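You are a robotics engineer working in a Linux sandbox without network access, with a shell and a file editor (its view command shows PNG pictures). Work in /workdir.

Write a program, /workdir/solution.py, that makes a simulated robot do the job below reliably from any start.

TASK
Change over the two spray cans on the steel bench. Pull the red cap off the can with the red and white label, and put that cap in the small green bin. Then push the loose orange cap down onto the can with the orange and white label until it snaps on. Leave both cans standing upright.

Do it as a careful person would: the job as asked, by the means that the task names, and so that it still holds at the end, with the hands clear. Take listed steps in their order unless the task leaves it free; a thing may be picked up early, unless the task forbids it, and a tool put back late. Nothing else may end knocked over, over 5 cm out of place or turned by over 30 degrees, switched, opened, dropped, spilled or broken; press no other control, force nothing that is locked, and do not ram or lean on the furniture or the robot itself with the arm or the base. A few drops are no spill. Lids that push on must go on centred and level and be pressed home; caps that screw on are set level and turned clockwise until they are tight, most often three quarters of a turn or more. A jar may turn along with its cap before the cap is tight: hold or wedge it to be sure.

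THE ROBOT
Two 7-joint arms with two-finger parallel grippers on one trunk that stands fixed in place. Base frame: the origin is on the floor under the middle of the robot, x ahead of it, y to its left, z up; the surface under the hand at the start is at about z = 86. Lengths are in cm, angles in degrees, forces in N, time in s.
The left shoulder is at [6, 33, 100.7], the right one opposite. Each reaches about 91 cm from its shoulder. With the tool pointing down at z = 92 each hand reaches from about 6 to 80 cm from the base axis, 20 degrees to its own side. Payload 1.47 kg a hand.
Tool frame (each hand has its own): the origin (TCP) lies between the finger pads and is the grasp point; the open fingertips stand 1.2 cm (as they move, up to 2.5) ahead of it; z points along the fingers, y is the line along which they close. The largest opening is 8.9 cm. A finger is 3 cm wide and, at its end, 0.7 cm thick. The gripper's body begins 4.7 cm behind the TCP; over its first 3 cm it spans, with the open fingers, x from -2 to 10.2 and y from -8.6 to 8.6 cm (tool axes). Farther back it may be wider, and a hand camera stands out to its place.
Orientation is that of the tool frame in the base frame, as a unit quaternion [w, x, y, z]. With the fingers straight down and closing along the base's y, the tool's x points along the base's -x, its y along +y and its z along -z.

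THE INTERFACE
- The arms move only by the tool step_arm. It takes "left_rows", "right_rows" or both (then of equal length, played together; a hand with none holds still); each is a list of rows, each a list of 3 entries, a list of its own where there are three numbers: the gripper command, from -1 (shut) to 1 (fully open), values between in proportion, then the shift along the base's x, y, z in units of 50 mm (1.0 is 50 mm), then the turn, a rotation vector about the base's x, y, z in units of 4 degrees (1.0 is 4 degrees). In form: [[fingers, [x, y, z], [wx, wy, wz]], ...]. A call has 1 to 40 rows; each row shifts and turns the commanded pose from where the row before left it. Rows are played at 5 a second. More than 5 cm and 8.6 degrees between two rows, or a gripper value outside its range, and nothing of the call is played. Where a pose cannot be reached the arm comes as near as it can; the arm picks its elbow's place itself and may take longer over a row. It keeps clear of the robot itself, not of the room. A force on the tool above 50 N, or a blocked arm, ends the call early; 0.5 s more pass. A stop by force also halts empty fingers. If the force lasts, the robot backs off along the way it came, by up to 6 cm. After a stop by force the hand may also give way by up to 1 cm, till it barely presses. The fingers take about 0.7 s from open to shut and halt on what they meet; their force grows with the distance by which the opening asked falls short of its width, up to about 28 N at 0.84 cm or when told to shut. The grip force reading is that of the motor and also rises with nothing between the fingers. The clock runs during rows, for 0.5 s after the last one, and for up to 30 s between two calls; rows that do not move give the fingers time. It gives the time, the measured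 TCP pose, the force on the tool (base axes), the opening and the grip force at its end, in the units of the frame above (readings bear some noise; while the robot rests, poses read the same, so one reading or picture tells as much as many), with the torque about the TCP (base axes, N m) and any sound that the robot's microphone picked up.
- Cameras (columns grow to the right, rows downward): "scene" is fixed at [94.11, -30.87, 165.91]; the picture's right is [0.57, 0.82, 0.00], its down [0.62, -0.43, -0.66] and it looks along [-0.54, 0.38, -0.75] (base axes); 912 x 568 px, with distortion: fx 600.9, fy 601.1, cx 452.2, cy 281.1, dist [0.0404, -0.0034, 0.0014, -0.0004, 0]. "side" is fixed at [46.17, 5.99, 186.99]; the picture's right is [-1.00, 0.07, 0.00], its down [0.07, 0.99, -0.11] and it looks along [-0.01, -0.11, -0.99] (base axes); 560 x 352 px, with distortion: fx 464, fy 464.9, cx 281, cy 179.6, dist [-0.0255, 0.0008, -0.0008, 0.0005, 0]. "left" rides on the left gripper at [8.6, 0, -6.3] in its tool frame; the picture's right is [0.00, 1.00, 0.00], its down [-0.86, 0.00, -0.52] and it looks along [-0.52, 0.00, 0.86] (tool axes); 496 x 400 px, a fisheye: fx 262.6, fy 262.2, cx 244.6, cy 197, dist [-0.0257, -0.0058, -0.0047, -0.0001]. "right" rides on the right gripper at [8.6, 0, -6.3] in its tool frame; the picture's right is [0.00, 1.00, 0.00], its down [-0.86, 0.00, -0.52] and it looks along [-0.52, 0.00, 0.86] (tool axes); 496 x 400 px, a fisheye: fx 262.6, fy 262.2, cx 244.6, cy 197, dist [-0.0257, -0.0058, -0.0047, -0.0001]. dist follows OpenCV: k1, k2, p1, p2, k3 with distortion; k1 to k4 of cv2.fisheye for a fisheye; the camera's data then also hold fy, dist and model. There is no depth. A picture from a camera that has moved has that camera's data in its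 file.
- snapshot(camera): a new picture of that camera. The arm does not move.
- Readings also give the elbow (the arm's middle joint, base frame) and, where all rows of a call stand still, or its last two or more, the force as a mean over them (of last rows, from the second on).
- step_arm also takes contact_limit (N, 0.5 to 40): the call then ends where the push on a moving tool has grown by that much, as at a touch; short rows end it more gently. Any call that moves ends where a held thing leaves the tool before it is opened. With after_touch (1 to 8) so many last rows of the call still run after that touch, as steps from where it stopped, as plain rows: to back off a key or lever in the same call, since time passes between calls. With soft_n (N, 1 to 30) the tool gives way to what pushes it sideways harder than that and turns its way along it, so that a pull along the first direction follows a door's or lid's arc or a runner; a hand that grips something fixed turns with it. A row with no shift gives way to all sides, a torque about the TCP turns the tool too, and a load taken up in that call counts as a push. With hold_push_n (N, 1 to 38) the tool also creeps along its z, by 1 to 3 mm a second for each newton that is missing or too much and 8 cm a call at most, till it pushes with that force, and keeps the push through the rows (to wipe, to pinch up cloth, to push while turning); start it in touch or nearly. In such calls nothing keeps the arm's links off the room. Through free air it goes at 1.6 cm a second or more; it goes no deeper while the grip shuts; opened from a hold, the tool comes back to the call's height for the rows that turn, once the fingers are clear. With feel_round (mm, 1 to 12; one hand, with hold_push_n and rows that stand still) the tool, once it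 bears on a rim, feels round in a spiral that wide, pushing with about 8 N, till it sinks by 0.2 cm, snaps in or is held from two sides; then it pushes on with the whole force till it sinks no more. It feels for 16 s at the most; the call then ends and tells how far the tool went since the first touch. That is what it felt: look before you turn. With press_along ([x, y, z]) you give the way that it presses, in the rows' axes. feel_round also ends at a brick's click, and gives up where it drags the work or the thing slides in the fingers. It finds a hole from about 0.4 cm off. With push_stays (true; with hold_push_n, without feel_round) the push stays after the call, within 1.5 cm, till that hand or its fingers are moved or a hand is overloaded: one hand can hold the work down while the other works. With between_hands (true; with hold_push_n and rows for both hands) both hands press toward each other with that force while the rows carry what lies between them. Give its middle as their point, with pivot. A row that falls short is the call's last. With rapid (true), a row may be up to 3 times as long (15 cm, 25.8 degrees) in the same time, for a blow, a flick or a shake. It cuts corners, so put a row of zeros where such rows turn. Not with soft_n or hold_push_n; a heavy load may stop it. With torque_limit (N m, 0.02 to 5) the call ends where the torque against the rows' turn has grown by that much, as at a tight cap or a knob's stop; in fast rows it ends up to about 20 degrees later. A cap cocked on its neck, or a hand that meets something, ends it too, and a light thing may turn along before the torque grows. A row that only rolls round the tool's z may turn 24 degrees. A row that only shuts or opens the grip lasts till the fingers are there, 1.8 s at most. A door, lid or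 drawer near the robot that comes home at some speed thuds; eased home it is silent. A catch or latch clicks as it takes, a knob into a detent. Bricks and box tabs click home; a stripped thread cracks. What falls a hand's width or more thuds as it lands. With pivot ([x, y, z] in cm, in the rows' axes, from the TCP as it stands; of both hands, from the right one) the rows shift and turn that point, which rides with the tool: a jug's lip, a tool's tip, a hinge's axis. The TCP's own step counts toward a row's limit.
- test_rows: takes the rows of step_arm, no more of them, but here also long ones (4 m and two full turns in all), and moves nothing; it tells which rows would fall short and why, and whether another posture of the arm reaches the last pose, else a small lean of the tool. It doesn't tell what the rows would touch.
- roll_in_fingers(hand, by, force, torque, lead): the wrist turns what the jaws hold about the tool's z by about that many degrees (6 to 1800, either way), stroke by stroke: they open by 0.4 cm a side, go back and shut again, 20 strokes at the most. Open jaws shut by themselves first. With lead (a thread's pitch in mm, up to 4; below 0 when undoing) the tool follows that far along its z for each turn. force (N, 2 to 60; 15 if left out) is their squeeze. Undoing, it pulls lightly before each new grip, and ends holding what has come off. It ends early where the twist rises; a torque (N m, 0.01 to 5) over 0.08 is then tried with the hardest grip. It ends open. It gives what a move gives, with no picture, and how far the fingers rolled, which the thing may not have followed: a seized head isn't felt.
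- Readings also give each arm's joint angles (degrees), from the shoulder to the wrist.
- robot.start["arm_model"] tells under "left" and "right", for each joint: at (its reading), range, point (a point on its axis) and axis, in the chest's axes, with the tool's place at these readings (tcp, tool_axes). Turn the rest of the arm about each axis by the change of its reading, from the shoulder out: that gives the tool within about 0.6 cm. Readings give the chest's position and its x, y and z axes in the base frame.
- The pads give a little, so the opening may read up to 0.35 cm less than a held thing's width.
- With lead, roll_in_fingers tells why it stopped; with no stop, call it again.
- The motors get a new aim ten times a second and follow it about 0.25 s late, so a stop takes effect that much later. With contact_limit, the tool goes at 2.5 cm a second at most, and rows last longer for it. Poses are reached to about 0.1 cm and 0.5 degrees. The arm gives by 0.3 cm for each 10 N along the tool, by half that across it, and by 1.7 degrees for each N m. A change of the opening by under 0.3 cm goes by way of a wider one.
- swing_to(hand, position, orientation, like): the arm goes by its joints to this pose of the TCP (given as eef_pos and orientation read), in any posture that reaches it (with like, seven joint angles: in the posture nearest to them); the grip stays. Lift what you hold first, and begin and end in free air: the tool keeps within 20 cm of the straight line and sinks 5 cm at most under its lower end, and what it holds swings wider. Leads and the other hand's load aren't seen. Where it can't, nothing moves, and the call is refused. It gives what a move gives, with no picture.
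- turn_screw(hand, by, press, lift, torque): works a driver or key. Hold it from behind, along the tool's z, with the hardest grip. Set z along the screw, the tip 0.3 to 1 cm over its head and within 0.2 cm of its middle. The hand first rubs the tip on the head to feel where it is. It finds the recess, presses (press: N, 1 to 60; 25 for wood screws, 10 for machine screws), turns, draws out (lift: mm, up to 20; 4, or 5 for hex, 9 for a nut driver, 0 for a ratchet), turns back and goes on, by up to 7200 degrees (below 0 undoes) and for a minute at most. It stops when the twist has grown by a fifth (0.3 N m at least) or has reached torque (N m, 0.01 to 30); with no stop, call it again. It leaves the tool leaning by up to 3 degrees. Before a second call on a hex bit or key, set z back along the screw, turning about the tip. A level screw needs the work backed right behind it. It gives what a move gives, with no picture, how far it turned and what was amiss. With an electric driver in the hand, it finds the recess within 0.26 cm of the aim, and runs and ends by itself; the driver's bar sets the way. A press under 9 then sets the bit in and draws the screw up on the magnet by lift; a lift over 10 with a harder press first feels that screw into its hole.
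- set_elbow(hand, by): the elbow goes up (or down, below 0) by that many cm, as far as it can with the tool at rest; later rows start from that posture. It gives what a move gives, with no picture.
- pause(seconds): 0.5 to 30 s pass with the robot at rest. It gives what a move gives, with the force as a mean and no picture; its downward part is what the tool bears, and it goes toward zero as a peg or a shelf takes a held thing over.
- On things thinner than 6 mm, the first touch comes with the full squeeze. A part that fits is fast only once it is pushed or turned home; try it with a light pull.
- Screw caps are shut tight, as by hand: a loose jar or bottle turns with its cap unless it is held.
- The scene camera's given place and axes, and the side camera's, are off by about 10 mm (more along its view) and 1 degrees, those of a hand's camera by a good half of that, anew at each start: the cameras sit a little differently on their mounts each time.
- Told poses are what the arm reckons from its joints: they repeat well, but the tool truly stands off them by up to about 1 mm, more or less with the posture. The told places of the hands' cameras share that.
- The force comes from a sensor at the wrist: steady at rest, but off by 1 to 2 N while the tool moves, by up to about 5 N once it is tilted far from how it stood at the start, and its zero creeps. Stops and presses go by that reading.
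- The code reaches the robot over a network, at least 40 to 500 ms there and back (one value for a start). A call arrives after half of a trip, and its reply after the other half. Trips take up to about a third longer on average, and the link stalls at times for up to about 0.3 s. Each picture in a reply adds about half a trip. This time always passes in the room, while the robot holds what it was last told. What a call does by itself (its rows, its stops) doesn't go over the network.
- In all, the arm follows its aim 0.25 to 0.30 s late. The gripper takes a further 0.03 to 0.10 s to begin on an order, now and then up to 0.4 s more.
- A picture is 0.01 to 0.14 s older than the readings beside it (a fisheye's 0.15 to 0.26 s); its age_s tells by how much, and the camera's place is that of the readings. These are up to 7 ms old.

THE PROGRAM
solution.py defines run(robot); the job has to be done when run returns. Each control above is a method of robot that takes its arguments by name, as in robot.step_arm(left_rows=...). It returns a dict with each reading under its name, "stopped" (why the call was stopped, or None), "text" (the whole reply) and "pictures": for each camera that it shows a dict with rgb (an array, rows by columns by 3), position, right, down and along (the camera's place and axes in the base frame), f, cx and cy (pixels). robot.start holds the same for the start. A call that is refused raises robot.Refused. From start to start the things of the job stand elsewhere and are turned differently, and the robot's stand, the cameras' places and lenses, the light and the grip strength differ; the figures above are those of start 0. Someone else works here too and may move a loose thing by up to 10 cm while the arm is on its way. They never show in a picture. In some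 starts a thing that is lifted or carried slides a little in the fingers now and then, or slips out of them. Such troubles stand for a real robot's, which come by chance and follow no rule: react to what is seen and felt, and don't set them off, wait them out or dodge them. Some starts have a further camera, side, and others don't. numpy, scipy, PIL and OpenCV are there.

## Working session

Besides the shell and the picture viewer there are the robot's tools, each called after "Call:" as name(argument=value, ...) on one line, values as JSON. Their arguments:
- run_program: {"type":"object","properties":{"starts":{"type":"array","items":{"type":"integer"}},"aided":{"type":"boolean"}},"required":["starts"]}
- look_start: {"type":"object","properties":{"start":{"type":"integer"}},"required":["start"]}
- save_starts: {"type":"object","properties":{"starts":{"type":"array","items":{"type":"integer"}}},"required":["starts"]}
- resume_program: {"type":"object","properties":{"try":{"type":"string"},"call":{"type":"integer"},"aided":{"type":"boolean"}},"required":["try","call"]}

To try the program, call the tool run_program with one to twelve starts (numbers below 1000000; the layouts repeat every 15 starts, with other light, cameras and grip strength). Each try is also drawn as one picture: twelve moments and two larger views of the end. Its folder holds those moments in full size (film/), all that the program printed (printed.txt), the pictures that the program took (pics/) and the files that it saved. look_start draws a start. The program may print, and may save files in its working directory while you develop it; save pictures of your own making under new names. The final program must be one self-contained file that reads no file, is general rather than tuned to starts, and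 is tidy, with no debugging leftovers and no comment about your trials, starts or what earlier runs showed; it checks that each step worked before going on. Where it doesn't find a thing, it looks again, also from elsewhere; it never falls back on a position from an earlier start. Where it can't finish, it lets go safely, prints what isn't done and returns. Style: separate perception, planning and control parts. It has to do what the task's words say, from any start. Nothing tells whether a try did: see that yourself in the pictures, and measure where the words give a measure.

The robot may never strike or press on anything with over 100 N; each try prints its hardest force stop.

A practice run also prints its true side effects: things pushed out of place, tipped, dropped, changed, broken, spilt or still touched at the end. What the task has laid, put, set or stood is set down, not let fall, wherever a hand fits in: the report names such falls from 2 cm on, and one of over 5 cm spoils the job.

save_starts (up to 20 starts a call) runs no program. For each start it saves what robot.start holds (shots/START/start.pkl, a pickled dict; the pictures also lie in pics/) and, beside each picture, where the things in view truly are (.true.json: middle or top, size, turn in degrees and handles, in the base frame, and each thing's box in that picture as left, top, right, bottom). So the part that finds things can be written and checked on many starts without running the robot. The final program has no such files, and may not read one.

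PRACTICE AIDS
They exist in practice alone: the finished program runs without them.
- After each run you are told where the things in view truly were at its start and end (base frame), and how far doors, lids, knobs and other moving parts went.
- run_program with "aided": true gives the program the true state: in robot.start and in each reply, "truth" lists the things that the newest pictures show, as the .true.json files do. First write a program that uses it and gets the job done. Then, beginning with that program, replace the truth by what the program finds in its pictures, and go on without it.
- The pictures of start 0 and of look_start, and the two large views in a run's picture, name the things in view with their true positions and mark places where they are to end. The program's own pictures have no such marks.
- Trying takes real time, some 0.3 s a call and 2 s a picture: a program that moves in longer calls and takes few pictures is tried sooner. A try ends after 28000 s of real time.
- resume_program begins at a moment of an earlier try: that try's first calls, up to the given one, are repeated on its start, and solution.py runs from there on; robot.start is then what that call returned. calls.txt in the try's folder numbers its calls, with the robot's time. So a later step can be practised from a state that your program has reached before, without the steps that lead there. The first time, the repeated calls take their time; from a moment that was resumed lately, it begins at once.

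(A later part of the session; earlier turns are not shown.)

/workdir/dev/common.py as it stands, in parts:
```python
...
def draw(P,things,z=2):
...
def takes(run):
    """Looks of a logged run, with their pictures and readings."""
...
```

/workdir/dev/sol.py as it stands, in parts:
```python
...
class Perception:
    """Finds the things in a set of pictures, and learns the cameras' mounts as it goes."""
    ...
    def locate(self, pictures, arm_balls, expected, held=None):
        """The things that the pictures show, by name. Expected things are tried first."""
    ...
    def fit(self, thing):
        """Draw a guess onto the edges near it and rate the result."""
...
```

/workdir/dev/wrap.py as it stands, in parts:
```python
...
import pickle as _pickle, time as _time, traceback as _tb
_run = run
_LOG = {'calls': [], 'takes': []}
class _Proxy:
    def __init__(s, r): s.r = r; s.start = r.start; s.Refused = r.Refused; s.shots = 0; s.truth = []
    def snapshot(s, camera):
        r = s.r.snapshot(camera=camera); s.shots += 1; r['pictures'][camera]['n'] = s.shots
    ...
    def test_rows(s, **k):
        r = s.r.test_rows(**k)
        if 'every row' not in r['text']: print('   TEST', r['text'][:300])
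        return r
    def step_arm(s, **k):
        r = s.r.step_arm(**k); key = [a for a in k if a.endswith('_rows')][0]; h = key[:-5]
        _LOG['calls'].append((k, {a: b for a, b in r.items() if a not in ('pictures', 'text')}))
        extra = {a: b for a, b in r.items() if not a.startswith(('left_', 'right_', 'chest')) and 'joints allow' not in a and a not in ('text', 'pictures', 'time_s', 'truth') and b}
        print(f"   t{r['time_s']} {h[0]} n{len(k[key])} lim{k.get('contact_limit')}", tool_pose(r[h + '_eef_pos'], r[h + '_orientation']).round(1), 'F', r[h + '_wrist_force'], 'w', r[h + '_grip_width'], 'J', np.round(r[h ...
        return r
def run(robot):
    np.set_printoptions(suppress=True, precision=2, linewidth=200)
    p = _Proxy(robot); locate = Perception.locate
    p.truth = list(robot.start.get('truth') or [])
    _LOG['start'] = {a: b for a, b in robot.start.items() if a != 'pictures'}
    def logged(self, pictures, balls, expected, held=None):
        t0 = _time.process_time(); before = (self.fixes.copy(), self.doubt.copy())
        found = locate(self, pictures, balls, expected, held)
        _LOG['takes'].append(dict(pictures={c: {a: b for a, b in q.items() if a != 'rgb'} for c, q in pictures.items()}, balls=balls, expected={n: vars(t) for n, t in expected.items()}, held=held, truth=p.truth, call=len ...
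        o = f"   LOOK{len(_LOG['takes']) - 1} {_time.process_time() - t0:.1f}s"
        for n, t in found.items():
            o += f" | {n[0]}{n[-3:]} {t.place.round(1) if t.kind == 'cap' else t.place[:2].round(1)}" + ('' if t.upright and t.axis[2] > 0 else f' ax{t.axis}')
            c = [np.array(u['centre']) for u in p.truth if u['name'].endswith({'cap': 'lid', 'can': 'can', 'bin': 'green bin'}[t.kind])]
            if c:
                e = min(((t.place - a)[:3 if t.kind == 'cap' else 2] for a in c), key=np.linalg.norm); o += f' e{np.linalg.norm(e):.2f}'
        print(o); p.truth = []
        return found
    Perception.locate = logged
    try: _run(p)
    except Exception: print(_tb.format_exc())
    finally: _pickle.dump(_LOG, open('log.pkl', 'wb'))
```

Call:
run_program(starts=[0,5,6,10,13,4], aided=true)

```text
start 0: the program ran to its end; ended at 157 s after 133 calls; force stops 0; side effects: none; picture: runs/008_start0/film.png
truly, at the start (base frame, cm): penetrating oil can middle [49.0, 12.0, 94.1], turned -90.0 degrees; lid middle [49.0, 12.0, 101.3], turned -90.0 degrees; small green bin middle [70.0, 8.2, 89.0], turned 13.0 degrees; brake cleaner can middle [59.0, -14.8, 94.1], turned -110.0 degrees; lid middle [42.0, 0.0, 88.3], turned -90.0 degrees
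truly, at the end (base frame, cm): penetrating oil can middle [49.2, 12.0, 94.1], turned -91.0 degrees; lid middle [70.1, 8.0, 88.8], turned -70.0 degrees; small green bin middle [70.0, 8.2, 89.0], turned 13.0 degrees; brake cleaner can middle [59.0, -14.9, 94.1], turned -106.0 degrees; lid middle [59.0, -14.9, 101.3], turned -111.0 degrees; steel cross member middle [65.0, -36.5, 87.9], turned -89.0 degrees; steel cross member middle [69.0, 31.0, 87.9], turned -2.0 degrees; part sensor plunger middle [74.2, -60.0, 90.5], slid to -0.0 (shut 0.0, open 0.6); red jig clamp arm middle [81.1, -64.5, 99.4], turned to 88.0 degrees (shut -3.0, open 91.0); steel cross member middle [87.0, -37.0, 87.9], turned -92.0 degrees
truly, parts that move: part sensor plunger slides from 0 (shut) to 6 (open) mm: -0 at the start, -0 to -0 on the way, -0 at the end; red jig clamp arm turns from -3 (shut) to 91 (open) degrees: 88 at the start, 88 to 88 on the way, 88 at the end
5 r n18 limNone [ 59.1 -14.8 107.9  80.3  -0.1  90.4] F [-0.4, 0.4, -0.3] w 6.51 J [ 41  20 -28  76   9  87 -67] 
   LOOK18 0.8s | rcap [70.3  8.  88.3] e0.52 | ocap [ 59.3 -14.8 106.9] ax[0.01 0.   1.  ] e0.21 | gbin [70.1  8.3] e0.15 | rcan [49.3 12. ] e0.12 | ocan [ 59.2 -14.9] e0.19
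   t132.8 r n3 limNone [ 59.1 -14.8 107.9  80.3  -0.1  90.4] F [-0.3, 0.2, -0.2] w 6.51 J [ 41  20 -28  76   9  87 -67] 
   t133.8 r n2 limNone [ 59.  -14.7 107.7  79.8   0.5  90.2] F [-0.4, 0.0, 0.0] w 6.51 J [ 40  20 -28  76   9  87 -66] 
   t135.0 r n3 limNone [ 59.  -14.7 107.7  79.8   0.5  90.2] F [-0.2, 0.1, 0.0] w 6.51 J [ 40  20 -28  76   9  87 -66] 
   t139.8 r n22 lim6.0 [ 59.  -14.8 102.3  79.8   0.1  90.1] F [-0.9, -0.6, 0.4] w 6.51 J [ 41  18 -27  86   8  77 -66] {'stopped': "stopped in row 21 (right hand): the force on the tool changed by as much as was asked; the commanded pose now lies on the row's line, as far along as the tool got", 'stopped in row 21 (right hand)': "the force on the tool changed by as much as was asked; the commanded pose now lies on the row's line, as far along as the tool got"}
   t141.0 r n3 limNone [ 59.  -14.8 102.3  79.8   0.1  90.1] F [-0.9, -0.4, 0.4] w 6.51 J [ 41  18 -27  86   8  77 -66] 
   t148.1 r n38 lim24.0 [ 59.2 -14.8 100.9  79.6  -0.4  89.7] F [0.7, -0.3, 0.4] w 6.47 J [ 41  18 -26  89   8  74 -66] {'stopped': "stopped in row 33 (right hand): the force on the tool changed by as much as was asked; the commanded pose now lies on the row's line, as far along as the tool got", 'heard': 'snap', 'stopped in row 33 (right hand)': "the force on the tool changed by as much as was asked; the commanded pose now lies on the row's line, as far along as the tool got"}
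   t149.3 r n3 limNone [ 59.1 -14.8 100.9  80.    0.   89.8] F [0.1, 0.4, 0.4] w 6.47 J [ 41  18 -26  89   8  75 -67] 
   t150.7 r n3 limNone [ 59.1 -14.8 100.9  80.1   0.2  90.3] F [-0.5, 0.2, 0.1] w 7.7 J [ 41  18 -26  88   8  75 -66] 
   t152.5 r n6 limNone [ 59.  -14.8 106.4  80.1   0.2  90.3] F [-0.7, 0.1, 0.2] w 7.7 J [ 39  19 -26  79   8  84 -66] 
   t153.9 r n3 limNone [ 59.  -14.8 106.4  80.1   0.2  90.3] F [-0.4, 0.0, 0.0] w 8.88 J [ 39  19 -26  79   8  84 -66] 
   t157.1 r n12 limNone [ 54.  -37.  116.   54.8   0.1  44.7] F [0.1, -0.1, 0.7] w 8.88 J [ 24 -16 -41 110  35  70 -81] 
   LOOK19 0.8s | rcap [70.3  8.1 88.3] e0.54 | ocap [ 59.1 -14.9 101.1] ax[-0.01 -0.    1.  ] e0.21 | gbin [70.2  8.3] e0.18 | rcan [49.3 12. ] e0.13 | ocan [ 59.2 -14.8] e0.17
Done.

start 5: the program ran to its end; ended at 94 s after 72 calls; force stops 0; side effects: none; picture: runs/008_start5/film.png
truly, at the start (base frame, cm): penetrating oil can middle [59.3, 11.7, 94.1], turned -40.0 degrees; lid middle [59.3, 11.7, 101.3], turned -40.0 degrees; small green bin middle [89.4, -3.9, 89.0], turned 83.0 degrees; brake cleaner can middle [58.7, -4.8, 94.1], turned 128.0 degrees; lid middle [42.0, 0.0, 88.3], turned -90.0 degrees
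truly, at the end (base frame, cm): penetrating oil can middle [59.3, 11.7, 94.1], turned -40.0 degrees; lid middle [89.9, -5.8, 88.8], turned -77.0 degrees; small green bin middle [89.4, -3.9, 89.0], turned 83.0 degrees; brake cleaner can middle [58.7, -4.8, 94.1], turned 128.0 degrees; steel cross member middle [87.0, -37.0, 87.9], turned -92.0 degrees; steel cross member middle [86.1, 31.0, 87.9], turned -2.0 degrees; steel cross member middle [65.0, -36.5, 87.9], turned -89.0 degrees
truly, parts that move: part sensor plunger slides from 0 (shut) to 6 (open) mm: -0 at the start, -0 to -0 on the way, -0 at the end; red jig clamp arm turns from -3 (shut) to 91 (open) degrees: 88 at the start, 88 to 88 on the way, 88 at the end
ged by as much as was asked; the commanded pose now lies on the row's line, as far along as the tool got", 'stopped in row 3 (left hand)': "the force on the tool changed by as much as was asked; the commanded pose now lies on the row's line, as far along as the tool got"}
   t63.7 l n3 limNone [ 59.2  11.7  95.4 -91.8   0.    5. ] F [0.3, 0.3, 0.3] w 8.87 J [  19   35  -27  105   92  102 -138] 
   t65.8 l n7 limNone [ 59.4  18.2  95.4 -91.8  -0.    5. ] F [0.0, -0.1, 0.2] w 8.87 J [  12   37  -29  102   88  108 -138] 
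   t69.4 l n13 limNone [ 54.1  37.  116.  -54.9   0.1  45. ] F [-0.2, 0.4, 0.2] w 8.87 J [ 16 -14 -35 110  37  71 -83] 
   LOOK9 0.2s | rcap [ 59.3  11.6 106.7] ax[-0.01  0.    1.  ] e0.14 | ocap [41.9 -0.1 88.3] e0.12 | gbin [89.5 -4. ] e0.09 | rcan [59.2 11.7] e0.06 | ocan [58.6 -4.9] e0.14
   t71.7 r n3 limNone [ 58.9  10.5 108.5  70.1  -0.   38.3] F [-0.1, -0.2, -0.6] w 6.61 J [ 57  16 -27  96  63  40 -76] 
   t78.4 r n28 limNone [89.3 -6.1 97.7 33.2 -0.  38.4] F [-0.1, -0.1, -0.8] w 6.61 J [ 25  70 -31  32  62  38 -42] 
   LOOK10 0.2s | rcap [90.4 -5.5 95.8] ax[-0.08  0.03  1.  ] e0.13 | ocap [41.9 -0.1 88.3] e49.27 | gbin [89.4 -4. ] e0.06 | rcan [59.2 11.7] e0.06
   t80.6 r n3 limNone [89.3 -6.1 97.7 33.2 -0.  38.4] F [-0.2, -0.2, -0.9] w 6.61 J [ 25  70 -31  32  62  38 -42] 
   t82.5 r n2 limNone [89.2 -6.1 97.7 32.7  0.1 40.9] F [0.1, -0.3, -0.7] w 6.61 J [ 16  72   0  24  21  38 -28] 
   t87.2 r n20 lim4.0 [89.4 -6.  91.8 32.8  0.3 41. ] F [0.0, -0.2, -0.6] w 6.61 J [ 10  72  18  35   3  27 -26] 
   t88.5 r n3 limNone [89.4 -6.  91.8 32.7  0.1 40.9] F [-0.1, -0.3, -0.3] w 6.61 J [ 10  72  18  35   3  27 -26] 
   t89.9 r n3 limNone [89.4 -6.  91.8 32.7  0.1 40.9] F [-0.2, -0.5, -0.3] w 7.69 J [ 10  72  18  35   3  27 -26] 
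   t91.9 r n6 limNone [89.2 -6.  97.6 32.7  0.1 40.9] F [0.1, -0.1, -0.7] w 7.69 J [ 13  76  16  17   2  41 -23] 
   t93.5 r n3 limNone [89.2 -6.1 97.6 32.7  0.1 40.9] F [-0.1, 0.0, -0.6] w 8.87 J [ 13  76  16  17   2  40 -23] 
Trying again: no clear way was found.
Trying again: no clear way was found.
Trying again: no clear way was found.
Trying again: no clear way was found.
Trying again: no clear way was found.
Trying again: no clear way was found.
Trying again: no clear way was found.
While clearing the hands: no clear way was found.
While clearing the hands: no clear way was found.
While clearing the hands: no clear way was found.
Not done: the orange cap is not snapped on; the orange can isn't seen standing.

start 6: the program ran to its end; ended at 177 s after 138 calls; force stops 0; side effects: none; picture: runs/008_start6/film.png
truly, at the start (base frame, cm): penetrating oil can middle [59.7, 8.4, 94.1], turned 72.0 degrees; lid middle [59.7, 8.4, 101.3], turned 72.0 degrees; small green bin middle [88.9, 2.5, 89.0], turned -26.0 degrees; brake cleaner can middle [57.5, -4.7, 94.1], turned 39.0 degrees; lid middle [42.0, 5.0, 88.3], turned -90.0 degrees
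truly, at the end (base frame, cm): penetrating oil can middle [59.8, 8.4, 94.1], turned 72.0 degrees; lid middle [87.8, 3.2, 88.8], turned 4.0 degrees; small green bin middle [88.9, 2.5, 89.0], turned -26.0 degrees; brake cleaner can middle [57.5, -4.8, 94.1], turned 41.0 degrees; steel cross member middle [65.0, -31.5, 87.9], turned -89.0 degrees; lid middle [57.5, -4.8, 101.3], turned -104.0 degrees; part sensor plunger middle [74.2, -55.0, 90.5], slid to -0.0 (shut 0.0, open 0.6); red jig clamp arm middle [81.1, -59.5, 99.4], turned to 88.0 degrees (shut -3.0, open 91.0); steel cross member middle [82.5, 36.0, 87.9], turned -2.0 degrees; part sensor plunger middle [62.8, -70.0, 90.5], slid to -0.0 (shut 0.0, open 0.6); steel cross member middle [87.0, -32.0, 87.9], turned -92.0 degrees
truly, parts that move: part sensor plunger slides from 0 (shut) to 6 (open) mm: -0 at the start, -0 to -0 on the way, -0 at the end; red jig clamp arm turns from -3 (shut) to 91 (open) degrees: 88 at the start, 88 to 88 on the way, 88 at the end
t148.1 r n17 limNone [ 57.6  -4.6 107.6 110.2  -0.3  90.1] F [0.4, -0.1, -0.6] w 6.53 J [ 42  25 -19  67   8  89 -86] 
   LOOK19 0.9s | rcap [88.2  3.3 88.3] e0.64 | ocap [ 57.8  -4.6 106.7] ax[0.   0.01 1.  ] e0.20 | gbin [89.2  2.4] e0.33 | rcan [59.9  8.5] e0.08 | ocan [57.7 -4.7] e0.19
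   t151.3 r n3 limNone [ 57.6  -4.6 107.6 110.2  -0.3  90.1] F [0.5, 0.0, -0.7] w 6.53 J [ 42  25 -19  67   8  89 -86] 
   t152.4 r n2 limNone [ 57.5  -4.6 107.7 109.7   0.1  89.7] F [0.5, -0.2, -0.6] w 6.53 J [ 42  25 -19  66   8  90 -86] 
   t153.7 r n3 limNone [ 57.5  -4.6 107.7 109.7   0.1  89.7] F [0.5, -0.3, -0.6] w 6.53 J [ 42  25 -19  66   8  90 -86] 
   t158.8 r n22 lim6.0 [ 57.6  -4.7 102.2 109.7  -0.3  89.8] F [-0.4, -0.7, 0.5] w 6.53 J [ 42  23 -18  78   8  79 -86] {'stopped': "stopped in row 22 (right hand): the force on the tool changed by as much as was asked; the commanded pose now lies on the row's line, as far along as the tool got", 'stopped in row 22 (right hand)': "the force on the tool changed by as much as was asked; the commanded pose now lies on the row's line, as far along as the tool got"}
   t160.1 r n3 limNone [ 57.6  -4.6 102.2 109.7  -0.3  89.8] F [0.0, -1.0, 0.4] w 6.53 J [ 42  23 -18  78   8  79 -85] 
   t165.5 r n38 lim24.0 [ 57.6  -4.6 101.6 109.9  -0.   89.3] F [0.2, 0.0, -3.4] w 6.46 J [ 42  24 -18  79   8  78 -86] {'stopped': "stopped in row 24 (right hand): the force on the tool changed by as much as was asked; the commanded pose now lies on the row's line, as far along as the tool got", 'heard': 'snap', 'stopped in row 24 (right hand)': "the force on the tool changed by as much as was asked; the commanded pose now lies on the row's line, as far along as the tool got"}
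   t166.8 r n3 limNone [ 57.6  -4.7 101.8 109.8  -0.   89.3] F [0.1, -0.2, -3.3] w 6.46 J [ 42  23 -18  79   8  78 -86] 
   t168.3 r n3 limNone [ 57.6  -4.7 101.8 109.8  -0.   89.8] F [0.2, 0.0, -0.3] w 7.68 J [ 42  23 -18  79   7  79 -85] 
   t170.3 r n6 limNone [ 57.5  -4.7 107.3 109.8  -0.   89.8] F [0.2, -0.3, -0.4] w 7.68 J [ 41  25 -17  68   7  88 -85] 
   t171.8 r n3 limNone [ 57.5  -4.7 107.3 109.8  -0.   89.8] F [0.1, -0.2, -0.5] w 8.9 J [ 41  25 -17  68   7  88 -85] 
   t175.6 r n13 limNone [ 54.  -37.  116.1  55.1   0.2  44.6] F [0.3, -0.2, -0.2] w 8.9 J [ 18 -14 -36 110  37  71 -83] 
   LOOK20 0.8s | rcap [88.1  3.5 88.3] e0.67 | ocap [ 57.7  -4.8 101.2] ax[-0. -0.  1.] e0.20 | gbin [89.2  2.5] e0.34 | rcan [59.9  8.5] e0.14 | ocan [57.6 -4.7] e0.19
Done.

start 10: the program ran to its end; ended at 202 s after 157 calls; force stops 0; side effects: none; picture: runs/008_start10/film.png
truly, at the start (base frame, cm): penetrating oil can middle [68.9, 10.9, 94.1], turned -145.0 degrees; lid middle [68.9, 10.9, 101.3], turned -145.0 degrees; small green bin middle [91.3, 4.7, 89.0], turned 173.0 degrees; brake cleaner can middle [68.6, -10.2, 94.1], turned -13.0 degrees; lid middle [42.0, 0.0, 88.3], turned -90.0 degrees
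truly, at the end (base frame, cm): penetrating oil can middle [68.9, 10.9, 94.1], turned -146.0 degrees; lid middle [88.7, 5.1, 88.8], turned -40.0 degrees; small green bin middle [91.3, 4.7, 89.0], turned 173.0 degrees; brake cleaner can middle [68.5, -10.3, 94.1], turned -14.0 degrees; steel cross member middle [65.0, -36.5, 87.9], turned -89.0 degrees; lid middle [68.5, -10.3, 101.3], turned -155.0 degrees; part sensor plunger middle [74.2, -60.0, 90.5], slid to -0.0 (shut 0.0, open 0.6); red jig clamp arm middle [81.1, -64.5, 99.4], turned to 88.0 degrees (shut -3.0, open 91.0); steel cross member middle [86.1, 31.0, 87.9], turned -2.0 degrees; steel cross member middle [87.0, -37.0, 87.9], turned -92.0 degrees
truly, parts that move: part sensor plunger slides from 0 (shut) to 6 (open) mm: -0 at the start, -0 to -0 on the way, -0 at the end; red jig clamp arm turns from -3 (shut) to 91 (open) degrees: 88 at the start, 88 to 88 on the way, 88 at the end
.5] F [-0.2, 0.0, 0.1] w 6.61 J [ 45  22 -38  83  37  59 -52] 
   t165.8 r n2 limNone [ 68.6 -10.3 108.1  50.2   0.2  61.1] F [-0.1, -0.1, 0.3] w 6.61 J [ 44  23 -38  82  37  60 -52] 
   t167.1 r n3 limNone [ 68.6 -10.3 108.1  50.1   0.1  61. ] F [-0.2, 0.0, 0.1] w 6.61 J [ 44  23 -38  82  37  60 -52] 
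   t172.2 r n22 lim6.0 [ 68.6 -10.3 102.5  50.   -0.   60.6] F [-0.6, -0.1, 1.3] w 6.61 J [ 44  23 -35  90  39  52 -56] {'stopped': "stopped in row 22 (right hand): the force on the tool changed by as much as was asked; the commanded pose now lies on the row's line, as far along as the tool got", 'stopped in row 22 (right hand)': "the force on the tool changed by as much as was asked; the commanded pose now lies on the row's line, as far along as the tool got"}
   t173.5 r n3 limNone [ 68.6 -10.2 102.5  50.   -0.   60.6] F [0.1, -0.4, 0.7] w 6.61 J [ 44  23 -35  90  39  52 -56] 
   t181.8 r n38 lim24.0 [ 68.7 -10.2 100.7  50.2  -0.3  59.7] F [-2.9, 0.3, 22.8] w 6.55 J [ 44  24 -34  92  41  48 -58] {'heard': 'snap'}
   t183.1 r n3 limNone [ 68.7 -10.2 100.7  50.2  -0.4  59.7] F [-2.6, 0.3, 22.8] w 6.55 J [ 44  24 -34  92  41  48 -58] 
   t184.6 r n4 limNone [ 68.7 -10.2 100.7  50.2  -0.3  60.3] F [2.3, 1.1, 6.4] w 6.55 J [ 44  24 -34  92  40  49 -58] 
   t186.0 r n3 limNone [ 68.7 -10.2 100.7  50.2  -0.3  60.3] F [2.3, 1.0, 6.5] w 6.55 J [ 44  24 -34  92  40  49 -58] 
   t187.5 r n4 limNone [ 68.7 -10.2 100.7  50.3  -0.3  60.5] F [1.1, 0.5, 3.1] w 6.55 J [ 44  24 -34  92  40  49 -57] 
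   t188.8 r n3 limNone [ 68.7 -10.2 100.7  50.3  -0.3  60.5] F [1.3, 0.6, 3.0] w 6.55 J [ 44  24 -34  92  40  49 -57] 
   t190.3 r n4 limNone [ 68.6 -10.3 100.7  50.2  -0.1  60.8] F [1.1, 0.5, 1.4] w 6.55 J [ 44  24 -34  92  40  49 -57] 
   t191.6 r n3 limNone [ 68.6 -10.3 100.7  50.2  -0.1  60.9] F [0.6, 0.3, 0.9] w 6.55 J [ 44  24 -34  92  40  50 -57] 
   t193.2 r n3 limNone [ 68.6 -10.3 100.7  50.2  -0.1  60.9] F [-0.1, -0.3, 0.7] w 7.67 J [ 44  24 -34  92  40  50 -57] 
   t195.1 r n6 limNone [ 68.6 -10.3 106.2  50.2  -0.1  60.9] F [0.2, -0.4, 0.3] w 7.67 J [ 43  22 -34  85  36  56 -52] 
   t196.7 r n3 limNone [ 68.6 -10.3 106.2  50.2  -0.1  60.9] F [-0.1, -0.3, 0.5] w 8.88 J [ 43  22 -34  85  36  56 -52] 
   t200.4 r n13 limNone [ 54.  -37.  116.   54.8   0.1  44.9] F [0.1, -0.4, 0.7] w 8.88 J [ 37 -20 -50 111  29  66 -77] 
   LOOK22 0.9s | ocap [ 68.5 -10.3 101.2] ax[ 0.   -0.01  1.  ] e0.13 | gbin [91.3  4.7] e0.01 | rcan [69.  10.8] e0.12 | ocan [ 68.5 -10.3] e0.06
Done.

start 13: the program ran to its end; ended at 211 s after 188 calls; force stops 0; side effects: none; picture: runs/008_start13/film.png
truly, at the start (base frame, cm): penetrating oil can middle [72.2, 21.7, 94.1], turned 77.0 degrees; lid middle [72.2, 21.7, 101.3], turned 77.0 degrees; small green bin middle [90.6, -3.7, 89.0], turned -95.0 degrees; brake cleaner can middle [72.5, 3.0, 94.1], turned 41.0 degrees; lid middle [47.0, 5.0, 88.3], turned -90.0 degrees
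truly, at the end (base frame, cm): penetrating oil can middle [72.4, 21.7, 94.1], turned 78.0 degrees; lid middle [91.6, -5.0, 88.8], turned 17.0 degrees; small green bin middle [90.6, -3.7, 89.0], turned -95.0 degrees; brake cleaner can middle [72.3, 3.3, 94.1], turned 39.0 degrees; steel cross member middle [70.0, -31.5, 87.9], turned -88.0 degrees; part sensor plunger middle [79.2, -55.0, 90.5], slid to -0.0 (shut 0.0, open 0.6); red jig clamp arm middle [86.1, -59.5, 99.4], turned to 88.0 degrees (shut -3.0, open 91.0); part sensor plunger middle [67.8, -70.0, 90.5], slid to -0.0 (shut 0.0, open 0.6); lid middle [72.3, 3.3, 101.3], turned -36.0 degrees
truly, parts that move: part sensor plunger slides from 0 (shut) to 6 (open) mm: -0 at the start, -0 to -0 on the way, -0 at the end; red jig clamp arm turns from -3 (shut) to 91 (open) degrees: 88 at the start, 88 to 88 on the way, 88 at the end
n3 limNone [ 72.2   3.8 108.8 -60.   -0.   54.6] F [0.0, 0.1, -0.4] w 6.59 J [ 21  31  -5  67  31  58 -53] 
   t180.2 l n22 lim6.0 [ 72.2   3.8 103.3 -59.9   0.   54.3] F [-0.6, 0.2, 2.0] w 6.59 J [ 23  31  -7  76  35  51 -59] {'stopped': "stopped in row 22 (left hand): the force on the tool changed by as much as was asked; the commanded pose now lies on the row's line, as far along as the tool got", 'stopped in row 22 (left hand)': "the force on the tool changed by as much as was asked; the commanded pose now lies on the row's line, as far along as the tool got"}
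   t181.4 l n3 limNone [ 72.2   3.8 103.3 -59.9   0.1  54.9] F [-0.1, -0.3, 2.3] w 6.59 J [ 23  31  -7  75  34  51 -58] 
   t189.6 l n38 lim24.0 [ 72.3   3.7 102.  -60.    0.8  53.3] F [-3.2, 0.8, 24.1] w 6.59 J [ 22  31  -5  78  36  47 -61] {'heard': 'snap'}
   t190.8 l n3 limNone [ 72.3   3.7 101.9 -60.    0.8  53.3] F [-3.2, 0.6, 23.7] w 6.59 J [ 22  31  -5  78  36  47 -61] 
   t192.1 l n4 limNone [ 72.3   3.7 101.9 -59.9   0.5  53.9] F [-0.9, 0.3, 9.9] w 6.59 J [ 22  31  -6  78  35  48 -60] 
   t193.3 l n3 limNone [ 72.3   3.7 101.9 -59.9   0.5  53.9] F [-0.8, 0.3, 9.8] w 6.59 J [ 23  31  -6  78  35  48 -60] 
   t194.7 l n4 limNone [ 72.3   3.7 101.9 -59.9   0.5  54.3] F [1.0, -0.5, 3.5] w 6.59 J [ 23  31  -6  77  35  48 -60] 
   t195.9 l n3 limNone [ 72.3   3.7 101.9 -60.    0.5  54.4] F [1.2, -0.6, 3.2] w 6.59 J [ 23  31  -6  77  35  48 -60] 
   t197.2 l n4 limNone [ 72.3   3.7 101.9 -60.1   0.5  54.5] F [1.5, -0.7, 2.1] w 6.59 J [ 23  31  -6  77  35  49 -60] 
   t198.4 l n3 limNone [ 72.3   3.7 101.9 -60.    0.6  54.5] F [1.5, -0.9, 2.3] w 6.59 J [ 23  31  -6  77  35  49 -60] 
   t200.6 l n4 limNone [ 72.2   3.8 101.9 -59.8   0.2  54.9] F [0.5, 0.1, -1.8] w 6.59 J [ 23  31  -6  77  34  50 -59] 
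   t202.1 l n3 limNone [ 72.2   3.8 102.  -59.8   0.2  54.9] F [0.0, 0.0, -0.3] w 7.67 J [ 23  31  -6  76  34  50 -59] 
   t204.6 l n6 limNone [ 72.2   3.8 107.4 -59.9   0.1  55. ] F [0.0, 0.3, -0.3] w 7.67 J [ 22  31  -6  69  32  57 -55] 
   t206.0 l n3 limNone [ 72.2   3.8 107.4 -59.8   0.2  54.9] F [-0.2, 0.2, -0.3] w 8.89 J [ 22  31  -6  69  32  57 -55] 
   t210.3 l n17 limNone [ 48.   37.  116.1 -55.2  -0.1  45. ] F [-0.1, 0.3, -0.4] w 8.89 J [  6 -24 -26 119  34  73 -82] 
   LOOK27 0.4s | rcap [72.4 21.6 88.3] e22.47 | ocap [ 72.4   3.3 101.2] ax[-0.01  0.02  1.  ] e0.16 | gbin [90.7 -3.6] e0.16 | ocan [72.4  3.4] e0.11
Not done: the red cap is not in the bin; the red can isn't seen standing.

start 4: the program ran to its end; ended at 170 s after 133 calls; force stops 0; side effects: none; picture: runs/008_start4/film.png
truly, at the start (base frame, cm): penetrating oil can middle [59.4, 21.8, 94.1], turned -109.0 degrees; lid middle [59.4, 21.8, 101.3], turned -109.0 degrees; small green bin middle [77.9, 6.9, 89.0], turned 38.0 degrees; brake cleaner can middle [55.3, -7.1, 94.1], turned 163.0 degrees; lid middle [37.0, 5.0, 88.3], turned -90.0 degrees; steel cross member middle [60.0, -31.5, 87.9], turned -89.0 degrees
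truly, at the end (base frame, cm): penetrating oil can middle [59.4, 21.8, 94.1], turned -109.0 degrees; lid middle [78.0, 6.7, 88.8], turned -74.0 degrees; small green bin middle [77.9, 6.9, 89.0], turned 38.0 degrees; brake cleaner can middle [55.3, -7.1, 94.1], turned 161.0 degrees; steel cross member middle [64.8, 36.0, 87.9], turned -2.0 degrees; steel cross member middle [60.0, -31.5, 87.9], turned -89.0 degrees; lid middle [55.3, -7.1, 101.3], turned -114.0 degrees; part sensor plunger middle [69.2, -55.0, 90.5], slid to -0.0 (shut 0.0, open 0.6); red jig clamp arm middle [76.1, -59.5, 99.4], turned to 88.0 degrees (shut -3.0, open 91.0); part sensor plunger middle [57.8, -70.0, 90.5], slid to -0.0 (shut 0.0, open 0.6); steel cross member middle [82.0, -32.0, 87.9], turned -92.0 degrees
truly, parts that move: part sensor plunger slides from 0 (shut) to 6 (open) mm: -0 at the start, -0 to -0 on the way, -0 at the end; red jig clamp arm turns from -3 (shut) to 91 (open) degrees: 88 at the start, 88 to 88 on the way, 88 at the end; red jig clamp turns from 0 (shut) to 88 (open) degrees: 88 at the start, 88 to 88 on the way, 88 at the end
   t139.5 r n18 limNone [ 55.3  -7.1 107.8 120.3   0.1  90.3] F [0.3, 0.0, 0.0] w 6.56 J [ 32  17  -5  78   1  86 -93] 
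   LOOK18 0.8s | rcap [78.3  6.7 88.3] e0.59 | ocap [ 55.4  -7.1 106.8] ax[-0.01  0.02  1.  ] e0.20 | gbin [78.  7.] e0.18 | rcan [59.5 21.9] e0.11 | ocan [55.4 -7.2] e0.12
   t142.4 r n3 limNone [ 55.4  -7.1 107.8 120.3   0.1  90.3] F [0.5, 0.4, 0.0] w 6.56 J [ 32  17  -5  78   1  86 -93] 
   t143.5 r n2 limNone [ 55.3  -7.2 107.8 119.7   0.2  88.9] F [0.5, 0.1, -0.2] w 6.56 J [ 31  17  -5  78   2  86 -94] 
   t144.7 r n3 limNone [ 55.3  -7.2 107.8 119.7   0.3  89.1] F [0.5, 0.2, -0.2] w 6.56 J [ 31  17  -5  78   2  86 -94] 
   t149.8 r n22 lim6.0 [ 55.4  -7.2 102.3 119.7  -0.1  89.2] F [0.2, 0.5, 0.9] w 6.56 J [ 31  16  -5  88   2  76 -94] {'stopped': "stopped in row 22 (right hand): the force on the tool changed by as much as was asked; the commanded pose now lies on the row's line, as far along as the tool got", 'stopped in row 22 (right hand)': "the force on the tool changed by as much as was asked; the commanded pose now lies on the row's line, as far along as the tool got"}
   t151.0 r n3 limNone [ 55.4  -7.2 102.3 119.7  -0.   88.7] F [0.2, 0.1, 1.1] w 6.56 J [ 31  16  -5  88   3  76 -94] 
   t158.4 r n38 lim24.0 [ 55.4  -7.1 101.  119.9  -0.5  88.8] F [0.8, 0.5, -0.2] w 6.52 J [ 31  16  -4  90   2  74 -94] {'stopped': "stopped in row 34 (right hand): the force on the tool changed by as much as was asked; the commanded pose now lies on the row's line, as far along as the tool got", 'heard': 'snap', 'stopped in row 34 (right hand)': "the force on the tool changed by as much as was asked; the commanded pose now lies on the row's line, as far along as the tool got"}
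   t159.6 r n3 limNone [ 55.4  -7.1 101.  119.9  -0.2  88.8] F [0.7, 0.8, 0.0] w 6.52 J [ 31  16  -4  90   2  74 -94] 
   t161.1 r n3 limNone [ 55.3  -7.2 100.9 119.9  -0.2  89. ] F [0.1, 0.5, -0.4] w 7.72 J [ 31  16  -4  90   2  74 -94] 
   t162.9 r n6 limNone [ 55.3  -7.3 106.4 119.9  -0.2  89. ] F [0.5, 0.2, -0.4] w 7.72 J [ 30  16  -4  81   2  83 -94] 
   t164.4 r n3 limNone [ 55.3  -7.3 106.4 119.9  -0.2  89. ] F [0.4, 0.1, -0.3] w 8.88 J [ 30  16  -4  81   2  83 -94] 
   t168.7 r n16 limNone [ 48.  -37.  116.   55.1   0.1  45. ] F [0.1, -0.6, -0.2] w 8.88 J [  5 -24 -25 119  35  73 -82] 
   LOOK19 0.9s | rcap [78.2  6.8 88.3] e0.56 | ocap [ 55.4  -7.  101.2] ax[-0.    0.01  1.  ] e0.17 | gbin [78.1  7. ] e0.23 | rcan [59.5 21.9] e0.16 | ocan [55.4 -7.1] e0.07
Done.
```

```bash
cd /workdir && python3 - <<'E'
s=open('dev/wrap.py').read()
s=s.replace("_run = run\n","""_run = run
_f = open('detail.txt', 'w'); _print = print
def _note(*a): _print(*a, file=_f, flush=True)
def print(*a): _note(*a); _print(*[str(x)[:110] for x in a])
""")
s=s.replace("print('   TEST'","_note('   TEST'").replace('''print(f"   t{r''','''_note(f"   t{r''').replace("print(o); p.truth","_note(o); p.truth")
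s=s.replace("and 'joints allow' not in a","and not a.startswith('stopped in') and 'joints allow' not in a").replace("extra = {a: b for","extra = {a: str(b)[:90] for")
s=s.replace("print(_tb.format_exc())","_note(_tb.format_exc()); _print(_tb.format_exc())")
open('dev/wrap.py','w').write(s)
E
cut -c1-230 runs/008_start13/printed.txt | grep -v " n3 limNone" | head -150
```

```text
   LOOK0 0.8s | rcap [ 72.3  22.6 101.3] e0.95 | ocap [47.   6.  88.3] e1.01 | gbin [90.6 -2.7] e0.98 | rcan [72.1 22.5] e0.84 | ocan [72.5  3.9] e0.95
   t6.1 r n22 limNone [ 54.  -37.1 116.1  54.8   0.2  45.2] F [-1.2, 0.9, -0.5] w 8.89 J [ 13 -13 -32 109  38  72 -83] 
   t14.1 l n35 limNone [ 53.9  36.9 116.  -54.8  -0.2  45. ] F [0.1, 0.3, -0.4] w 8.89 J [  4 -12 -24 110  40  73 -84] 
   LOOK1 0.2s | rcap [ 72.4  21.9 101.3] e0.25 | ocap [47.1  5.  88.3] e0.11 | gbin [90.9 -3.6] e0.35 | rcan [72.4 21.8] e0.22 | ocan [72.7  3.1] e0.23
   t21.7 l n9 limNone [ 71.4  27.7 110.3 -79.5   0.2  13. ] F [0.1, 0.0, -0.3] w 8.89 J [  -5   37  -19   72   86   99 -110] 
   LOOK2 0.2s | rcap [ 72.4  21.8 101.3] e0.19 | ocap [47.1  5.  88.3] e0.09 | gbin [90.9 -3.6] e0.29 | rcan [72.3 21.8] e0.09 | ocan [72.7  3.1] e0.20
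   t29.1 l n14 lim6.0 [ 71.1  28.3  95.2 -79.5  -0.    5.2] F [0.2, 0.4, -0.4] w 8.89 J [  -8   50  -16   78   91  100 -128] 
   LOOK3 0.2s | rcap [ 72.4  21.7 101.3] e0.23 | ocap [47.1  5.  88.3] e0.10 | gbin [90.9 -3.7] e0.30 | rcan [72.4 21.7] e0.17 | ocan [72.7  3.1] e0.20
   t32.0 l n5 lim6.0 [ 72.   24.7  95.2 -79.4   0.2   4.9] F [0.2, 0.5, -0.6] w 8.89 J [  -6   49  -14   79   92   97 -128] 
   LOOK4 0.2s | rcap [ 72.4  21.7 101.3] e0.22 | ocap [47.1  5.1 88.3] e0.12 | gbin [90.9 -3.6] e0.33 | rcan [72.3 21.7] e0.15 | ocan [72.7  3.1] e0.21
   t34.5 l n4 lim6.0 [ 72.4  21.7  95.4 -79.5  -0.1   5.2] F [0.3, 0.6, -0.3] w 8.89 J [  -3   48  -13   79   93   94 -127] 
   LOOK5 0.2s | rcap [ 72.4  21.7 101.3] e0.21 | ocap [47.1  5.1 88.3] e0.12 | gbin [90.9 -3.6] e0.32 | rcan [72.3 21.7] e0.13 | ocan [72.7  3.1] e0.20
   t43.6 r n21 limNone [ 71.8  20.8 113.9  58.7  -0.2  29.7] F [-1.3, 0.8, -1.1] w 8.89 J [ 39  51  -8  42  44  36 -45] 
   LOOK6 0.5s | rcap [ 72.5  21.6 101.3] e0.16 | ocap [47.1  5.1 88.3] e0.09 | gbin [90.9 -3.7] e0.28 | ocan [72.6  2.9] e0.18
   t47.6 r n6 lim6.0 [ 71.9  20.5 108.2  58.7  -0.1  30.4] F [-1.2, 0.7, -0.9] w 8.89 J [ 39  49  -4  52  48  28 -54] 
   LOOK7 0.3s | rcap [ 72.5  21.6 101.3] e0.16 | ocap [47.1  5.1 88.3] e0.11 | gbin [90.9 -3.7] e0.31 | ocan [72.7  2.9] e0.18
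   t51.2 r n6 lim6.0 [ 71.9  20.5 102.8  58.9   0.3  29.7] F [-1.8, 0.6, -1.1] w 8.89 J [ 36  50   2  58  53  22 -63] 
   LOOK8 0.3s | rcap [ 72.6  21.6 101.3] e0.17 | ocap [47.1  5.1 88.3] e0.08 | gbin [90.9 -3.8] e0.30 | ocan [72.7  2.9] e0.20
   t59.3 r n20 lim35.0 [ 71.8  20.6 108.4  58.9   0.3  29.7] F [-1.7, 0.8, -1.0] w 6.59 J [ 38  49  -2  53  47  28 -54] {'heard': 'pop'}
   t60.6 l n3 lim3.0 [ 72.4  21.7  95.4 -79.9  -0.    5.2] F [0.3, 0.5, 0.2] w 6.52 J [  -3   48  -13   79   92   94 -127] {'stopped': "stopped in row 3 (left hand): the force on the tool changed by as much as was asked; the comma
   t64.0 l n7 limNone [ 71.2  28.1  95.4 -79.6  -0.4   4.9] F [0.3, 0.2, -0.6] w 8.89 J [  -9   50  -14   77   90  100 -127] 
   t67.5 l n13 limNone [ 48.   37.  116.  -55.    0.   45.1] F [0.0, 0.1, -0.7] w 8.89 J [ -4 -23 -19 119  38  75 -85] 
   LOOK9 0.2s | rcap [ 72.7  21.7 106.7] ax[0.01 0.02 1.  ] e0.19 | ocap [47.1  5.1 88.3] e0.10 | gbin [90.9 -3.7] e0.28 | rcan [72.5 21.7] e0.08 | ocan [72.7  3. ] e0.16
   t76.2 r n28 limNone [90.4 -5.1 97.4  5.4 -0.1 28.7] F [-2.1, 1.2, -1.0] w 6.48 J [ 34  73 -40  41  28  14  13] 
   LOOK10 0.2s | rcap [92.1 -5.1 95.8] ax[ 0.06 -0.    1.  ] e0.19 | ocap [47.   5.1 88.3] e0.08 | gbin [90.8 -3.7] e0.19 | rcan [72.5 21.7] e0.06 | ocan [72.6  3. ] e0.13
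   t78.9 r n2 limNone [90.1 -5.3 97.3  4.9  0.  25. ] F [-2.6, 1.7, -0.7] w 6.48 J [ 37  72 -41  47  29   7  13] 
   LOOK11 0.2s | rcap [91.8 -5.2 95.8] ax[ 0.   -0.02  1.  ] e0.21 | ocap [47.   5.1 88.3] e0.08 | gbin [90.8 -3.7] e0.17 | rcan [72.4 21.7] e0.06 | ocan [72.6  3. ] e0.13
   t81.8 r n2 limNone [90.  -5.2 97.3  5.4  0.1 24.9] F [-2.4, 1.8, -1.0] w 6.48 J [ 37  71 -40  48  29   7  12] 
   t86.3 r n20 lim4.0 [90.  -5.2 91.7  5.5  0.2 25.1] F [-3.5, 0.9, 2.3] w 6.48 J [ 36  77 -40  46  29   2  14] 
   t90.8 r n6 limNone [90.  -5.3 97.   5.5  0.2 25.1] F [-2.5, 1.7, -1.0] w 7.7 J [ 38  72 -42  47  34   7   9] 
   t97.4 r n21 limNone [ 54.  -37.1 116.   55.   -0.1  44.8] F [-1.1, 0.6, -0.3] w 8.89 J [  2 -12 -22 110  41  73 -85] 
   LOOK12 0.8s | rcap [91.8 -5.2 88.9] ax[-0.85  0.53 -0.02] e0.33 | ocap [47.1  5.1 88.3] e0.13 | gbin [90.8 -3.6] e0.18 | rcan [72.5 21.7] e0.07 | ocan [72.6  3.1] e0.15
   LOOK13 0.8s | rcap [92.  -5.2 89.2] ax[-0.2   0.33  0.92] e0.59 | ocap [47.1  5.1 88.3] e0.14 | gbin [90.8 -3.6] e0.19 | rcan [72.5 21.7] e0.08 | ocan [72.6  3.1] e0.15
   t106.0 l n16 limNone [  47.2    5.8  101.  -104.    -0.1   52. ] F [-0.1, 0.3, -0.5] w 8.89 J [  17    0    0  117   42   67 -104] 
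   LOOK14 0.7s | rcap [92.1 -5.3 88.8] ax[ 0.87 -0.49 -0.  ] e0.55 | ocap [47.1  5.1 88.3] e0.14 | gbin [90.8 -3.7] e0.21 | rcan [72.5 21.7] e0.06 | ocan [72.7  3.1] e0.17
Trying again: the red cap has moved.
   t110.6 l n13 limNone [ 48.   37.  116.  -55.2   0.   44.8] F [0.0, 0.1, -0.2] w 8.89 J [ -4 -23 -19 119  38  75 -85] 
   LOOK15 0.8s | rcap [72.5 21.6 88.3] e30.42 | ocap [47.1  5.1 88.3] e0.10 | gbin [90.8 -3.7] e0.21 | ocan [72.6  3.1] e0.14
   t118.1 l n16 limNone [  47.2    5.7  101.  -104.     0.2   52.1] F [-0.1, 0.3, -0.2] w 8.89 J [  17    0    1  117   42   67 -104] 
   LOOK16 0.7s | rcap [92.1 -5.2 88.8] ax[ 0.87 -0.5  -0.03] e0.56 | ocap [47.1  5.1 88.3] e0.14 | gbin [90.8 -3.7] e0.22 | rcan [72.5 21.7] e0.07 | ocan [72.7  3. ] e0.16
Trying again: the red cap has moved.
   t123.0 l n14 limNone [ 48.   37.  116.  -55.1   0.   44.9] F [-0.1, 0.2, -0.4] w 8.89 J [ -4 -23 -19 119  38  75 -85] 
   LOOK17 0.8s | rcap [91.8 -5.3 88.9] ax[-0.84  0.55 -0.02] e0.36 | ocap [47.1  5.1 88.3] e0.09 | gbin [90.8 -3.7] e0.20 | rcan [72.5 21.7] e0.07 | ocan [72.6  3.1] e0.13
   t130.3 l n16 limNone [  47.2    5.7  101.  -104.    -0.3   52.1] F [0.2, 0.3, -0.5] w 8.89 J [  17    0    1  116   42   67 -104] 
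   LOOK18 0.7s | rcap [92.1 -5.1 89.2] ax[-0.24  0.29  0.93] e0.64 | ocap [47.1  5.1 88.3] e0.13 | gbin [90.8 -3.7] e0.21 | rcan [72.5 21.7] e0.07 | ocan [72.7  3.1] e0.17
Trying again: the red cap has moved.
   t135.0 l n13 limNone [ 48.   37.  116.  -54.9  -0.   45.2] F [-0.1, -0.1, -0.3] w 8.89 J [ -4 -23 -19 119  38  75 -85] 
   LOOK19 0.9s | rcap [92.  -5.2 89.2] ax[-0.17  0.28  0.94] e0.59 | ocap [47.1  5.1 88.3] e0.09 | gbin [90.8 -3.7] e0.21 | rcan [72.5 21.7] e0.07 | ocan [72.6  3.1] e0.14
   t142.6 l n16 limNone [  47.4    5.7  101.  -113.9    0.2   52. ] F [0.0, 0.2, -0.1] w 8.89 J [  18    5   -1  110   40   74 -111] 
   LOOK20 0.8s | rcap [92.1 -5.2 89.2] ax[-0.21  0.25  0.95] e0.62 | ocap [47.1  5.  88.3] e0.13 | gbin [90.8 -3.7] e0.23 | rcan [72.5 21.7] e0.07 | ocan [72.7  3. ] e0.16
   t146.8 l n6 lim6.0 [  47.4    5.7   95.6 -113.9    0.2   52. ] F [-0.1, 0.2, 0.0] w 8.89 J [  18    8    0  115   41   68 -116] 
   LOOK21 0.8s | rcap [92.1 -5.2 89.2] ax[-0.21  0.23  0.95] e0.65 | ocap [47.1  5.  88.3] e0.11 | gbin [90.8 -3.7] e0.24 | rcan [72.5 21.7] e0.08 | ocan [72.7  3. ] e0.16
   t150.9 l n6 lim6.0 [  47.4    5.7   90.  -113.8   -0.4   52.1] F [-0.1, 0.3, -0.1] w 8.89 J [  18   13    1  118   44   62 -120] 
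   LOOK22 0.8s | rcap [92.1 -5.2 89.2] ax[-0.17  0.3   0.94] e0.64 | ocap [47.1  5.1 88.3] e0.15 | gbin [90.9 -3.7] e0.27 | rcan [72.5 21.7] e0.11 | ocan [72.7  3. ] e0.18
   t156.4 l n11 limNone [  47.4    5.7  101.  -113.8   -0.4   52.1] F [0.1, 0.2, -0.5] w 6.59 J [  17    5    0  110   39   75 -110] 
   LOOK23 0.8s | rcap [92.1 -5.2 89.2] ax[-0.17  0.36  0.92] e0.65 | ocap [47.1  5.  99.2] ax[0.02 0.02 1.  ] e0.20 | gbin [90.9 -3.7] e0.27 | rcan [72.5 21.7] e0.11 | ocan [72.7  3. ] e0.18
   t164.1 l n22 limNone [ 72.2   3.6 108.7 -59.9   0.1  53.2] F [0.2, 0.0, -0.5] w 6.59 J [ 21  30  -5  69  32  56 -55] 
   LOOK24 0.8s | rcap [92.  -5.1 88.3] e0.64 | ocap [ 72.7   3.  106.8] ax[-0.01  0.03  1.  ] e0.10 | gbin [90.8 -3.6] e0.21 | rcan [72.4 21.8] e0.10 | ocan [72.6  3.1] e0.15
Trying again: the red cap has moved.
   LOOK25 0.8s | rcap [91.9 -5.1 88.3] e0.62 | ocap [ 72.6   3.  106.8] ax[-0.01  0.03  1.  ] e0.11 | gbin [90.8 -3.6] e0.17 | rcan [72.4 21.8] e0.09 | ocan [72.6  3.1] e0.15
   t170.7 l n5 limNone [ 72.2   3.8 108.8 -60.   -0.   54.6] F [0.0, 0.1, -0.2] w 6.59 J [ 21  31  -5  67  31  58 -53] 
   LOOK26 0.7s | rcap [91.9 -5.1 88.3] e0.61 | ocap [ 72.6   3.1 106.8] ax[0. 0. 1.] e0.13 | gbin [90.7 -3.6] e0.16 | rcan [72.3 21.8] e0.11 | ocan [72.6  3.1] e0.14
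   t174.0 l n2 limNone [ 72.2   3.8 108.8 -60.   -0.   54.6] F [0.0, 0.2, -0.3] w 6.59 J [ 21  31  -5  67  31  58 -53] 
   t180.2 l n22 lim6.0 [ 72.2   3.8 103.3 -59.9   0.   54.3] F [-0.6, 0.2, 2.0] w 6.59 J [ 23  31  -7  76  35  51 -59] {'stopped': "stopped in row 22 (left hand): the force on the tool changed by as much as was asked; the commande
   t189.6 l n38 lim24.0 [ 72.3   3.7 102.  -60.    0.8  53.3] F [-3.2, 0.8, 24.1] w 6.59 J [ 22  31  -5  78  36  47 -61] {'heard': 'snap'}
   t192.1 l n4 limNone [ 72.3   3.7 101.9 -59.9   0.5  53.9] F [-0.9, 0.3, 9.9] w 6.59 J [ 22  31  -6  78  35  48 -60] 
   t194.7 l n4 limNone [ 72.3   3.7 101.9 -59.9   0.5  54.3] F [1.0, -0.5, 3.5] w 6.59 J [ 23  31  -6  77  35  48 -60] 
   t197.2 l n4 limNone [ 72.3   3.7 101.9 -60.1   0.5  54.5] F [1.5, -0.7, 2.1] w 6.59 J [ 23  31  -6  77  35  49 -60] 
   t200.6 l n4 limNone [ 72.2   3.8 101.9 -59.8   0.2  54.9] F [0.5, 0.1, -1.8] w 6.59 J [ 23  31  -6  77  34  50 -59] 
   t204.6 l n6 limNone [ 72.2   3.8 107.4 -59.9   0.1  55. ] F [0.0, 0.3, -0.3] w 7.67 J [ 22  31  -6  69  32  57 -55] 
   t210.3 l n17 limNone [ 48.   37.  116.1 -55.2  -0.1  45. ] F [-0.1, 0.3, -0.4] w 8.89 J [  6 -24 -26 119  34  73 -82] 
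   LOOK27 0.4s | rcap [72.4 21.6 88.3] e22.47 | ocap [ 72.4   3.3 101.2] ax[-0.01  0.02  1.  ] e0.16 | gbin [90.7 -3.6] e0.16 | ocan [72.4  3.4] e0.11
Not done: the red cap is not in the bin; the red can isn't seen standing.
```

```bash
cd /workdir/dev && cat montage.py; cat > v1.py <<'E'
from common import *
run=sys.argv[1]; tk=takes(run); ims=[]
for k in map(int,sys.argv[2:]):
    t=tk[k]; P=S.Perception(); P.fixes,P.doubt=t['before']
    f=P.locate(t['pictures'],t['balls'],t['expected'],t['held'])
    for n,x in f.items(): m=P.fit(x); print(k,n,x.place,x.axis,x.upright,round(m.support,2),round(m.quality,2))
    ims+=draw(P,f)
ims=[cv2.resize(i,(620,500),interpolation=cv2.INTER_AREA) for i in ims]
while len(ims)%2: ims.append(ims[0]*0)
cv2.imwrite('/workdir/dev/v.png',np.vstack([np.hstack(ims[i:i+2]) for i in range(0,len(ims),2)]))
E
python3 v1.py 008_start13 27
```

```text
import sys,cv2,numpy as np
def montage(files,out,cols,w=None,labels=None):
    ims=[]
    for i,f in enumerate(files):
        im=cv2.imread(f) if isinstance(f,str) else f.copy()
        if w: im=cv2.resize(im,(w,int(im.shape[0]*w/im.shape[1])),interpolation=cv2.INTER_AREA)
        cv2.putText(im,str(labels[i]) if labels else str(i),(5,18),0,0.6,(0,255,255),2)
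        ims.append(im)
    H=max(i.shape[0] for i in ims);W=max(i.shape[1] for i in ims)
    rows=(len(ims)+cols-1)//cols
    M=np.zeros((rows*H,cols*W,3),np.uint8)
    for k,im in enumerate(ims):
        M[k//cols*H:k//cols*H+im.shape[0],k%cols*W:k%cols*W+im.shape[1]]=im
    cv2.imwrite(out,M)
if __name__=='__main__':
    montage(sys.argv[4:],sys.argv[1],int(sys.argv[2]),int(sys.argv[3]) or None,[f[-22:] for f in sys.argv[4:]])
27 red cap [72.38 21.62 88.3 ] [-0.  0.  1.] True 0.98 0.83
27 orange cap [ 72.41   3.29 101.19] [-0.01  0.02  1.  ] False 2.6 0.93
27 green bin [90.74 -3.63 86.  ] [ 0. -0.  1.] True 2.72 0.95
27 orange can [72.39  3.36 86.  ] [0. 0. 1.] True 2.3 0.77
```

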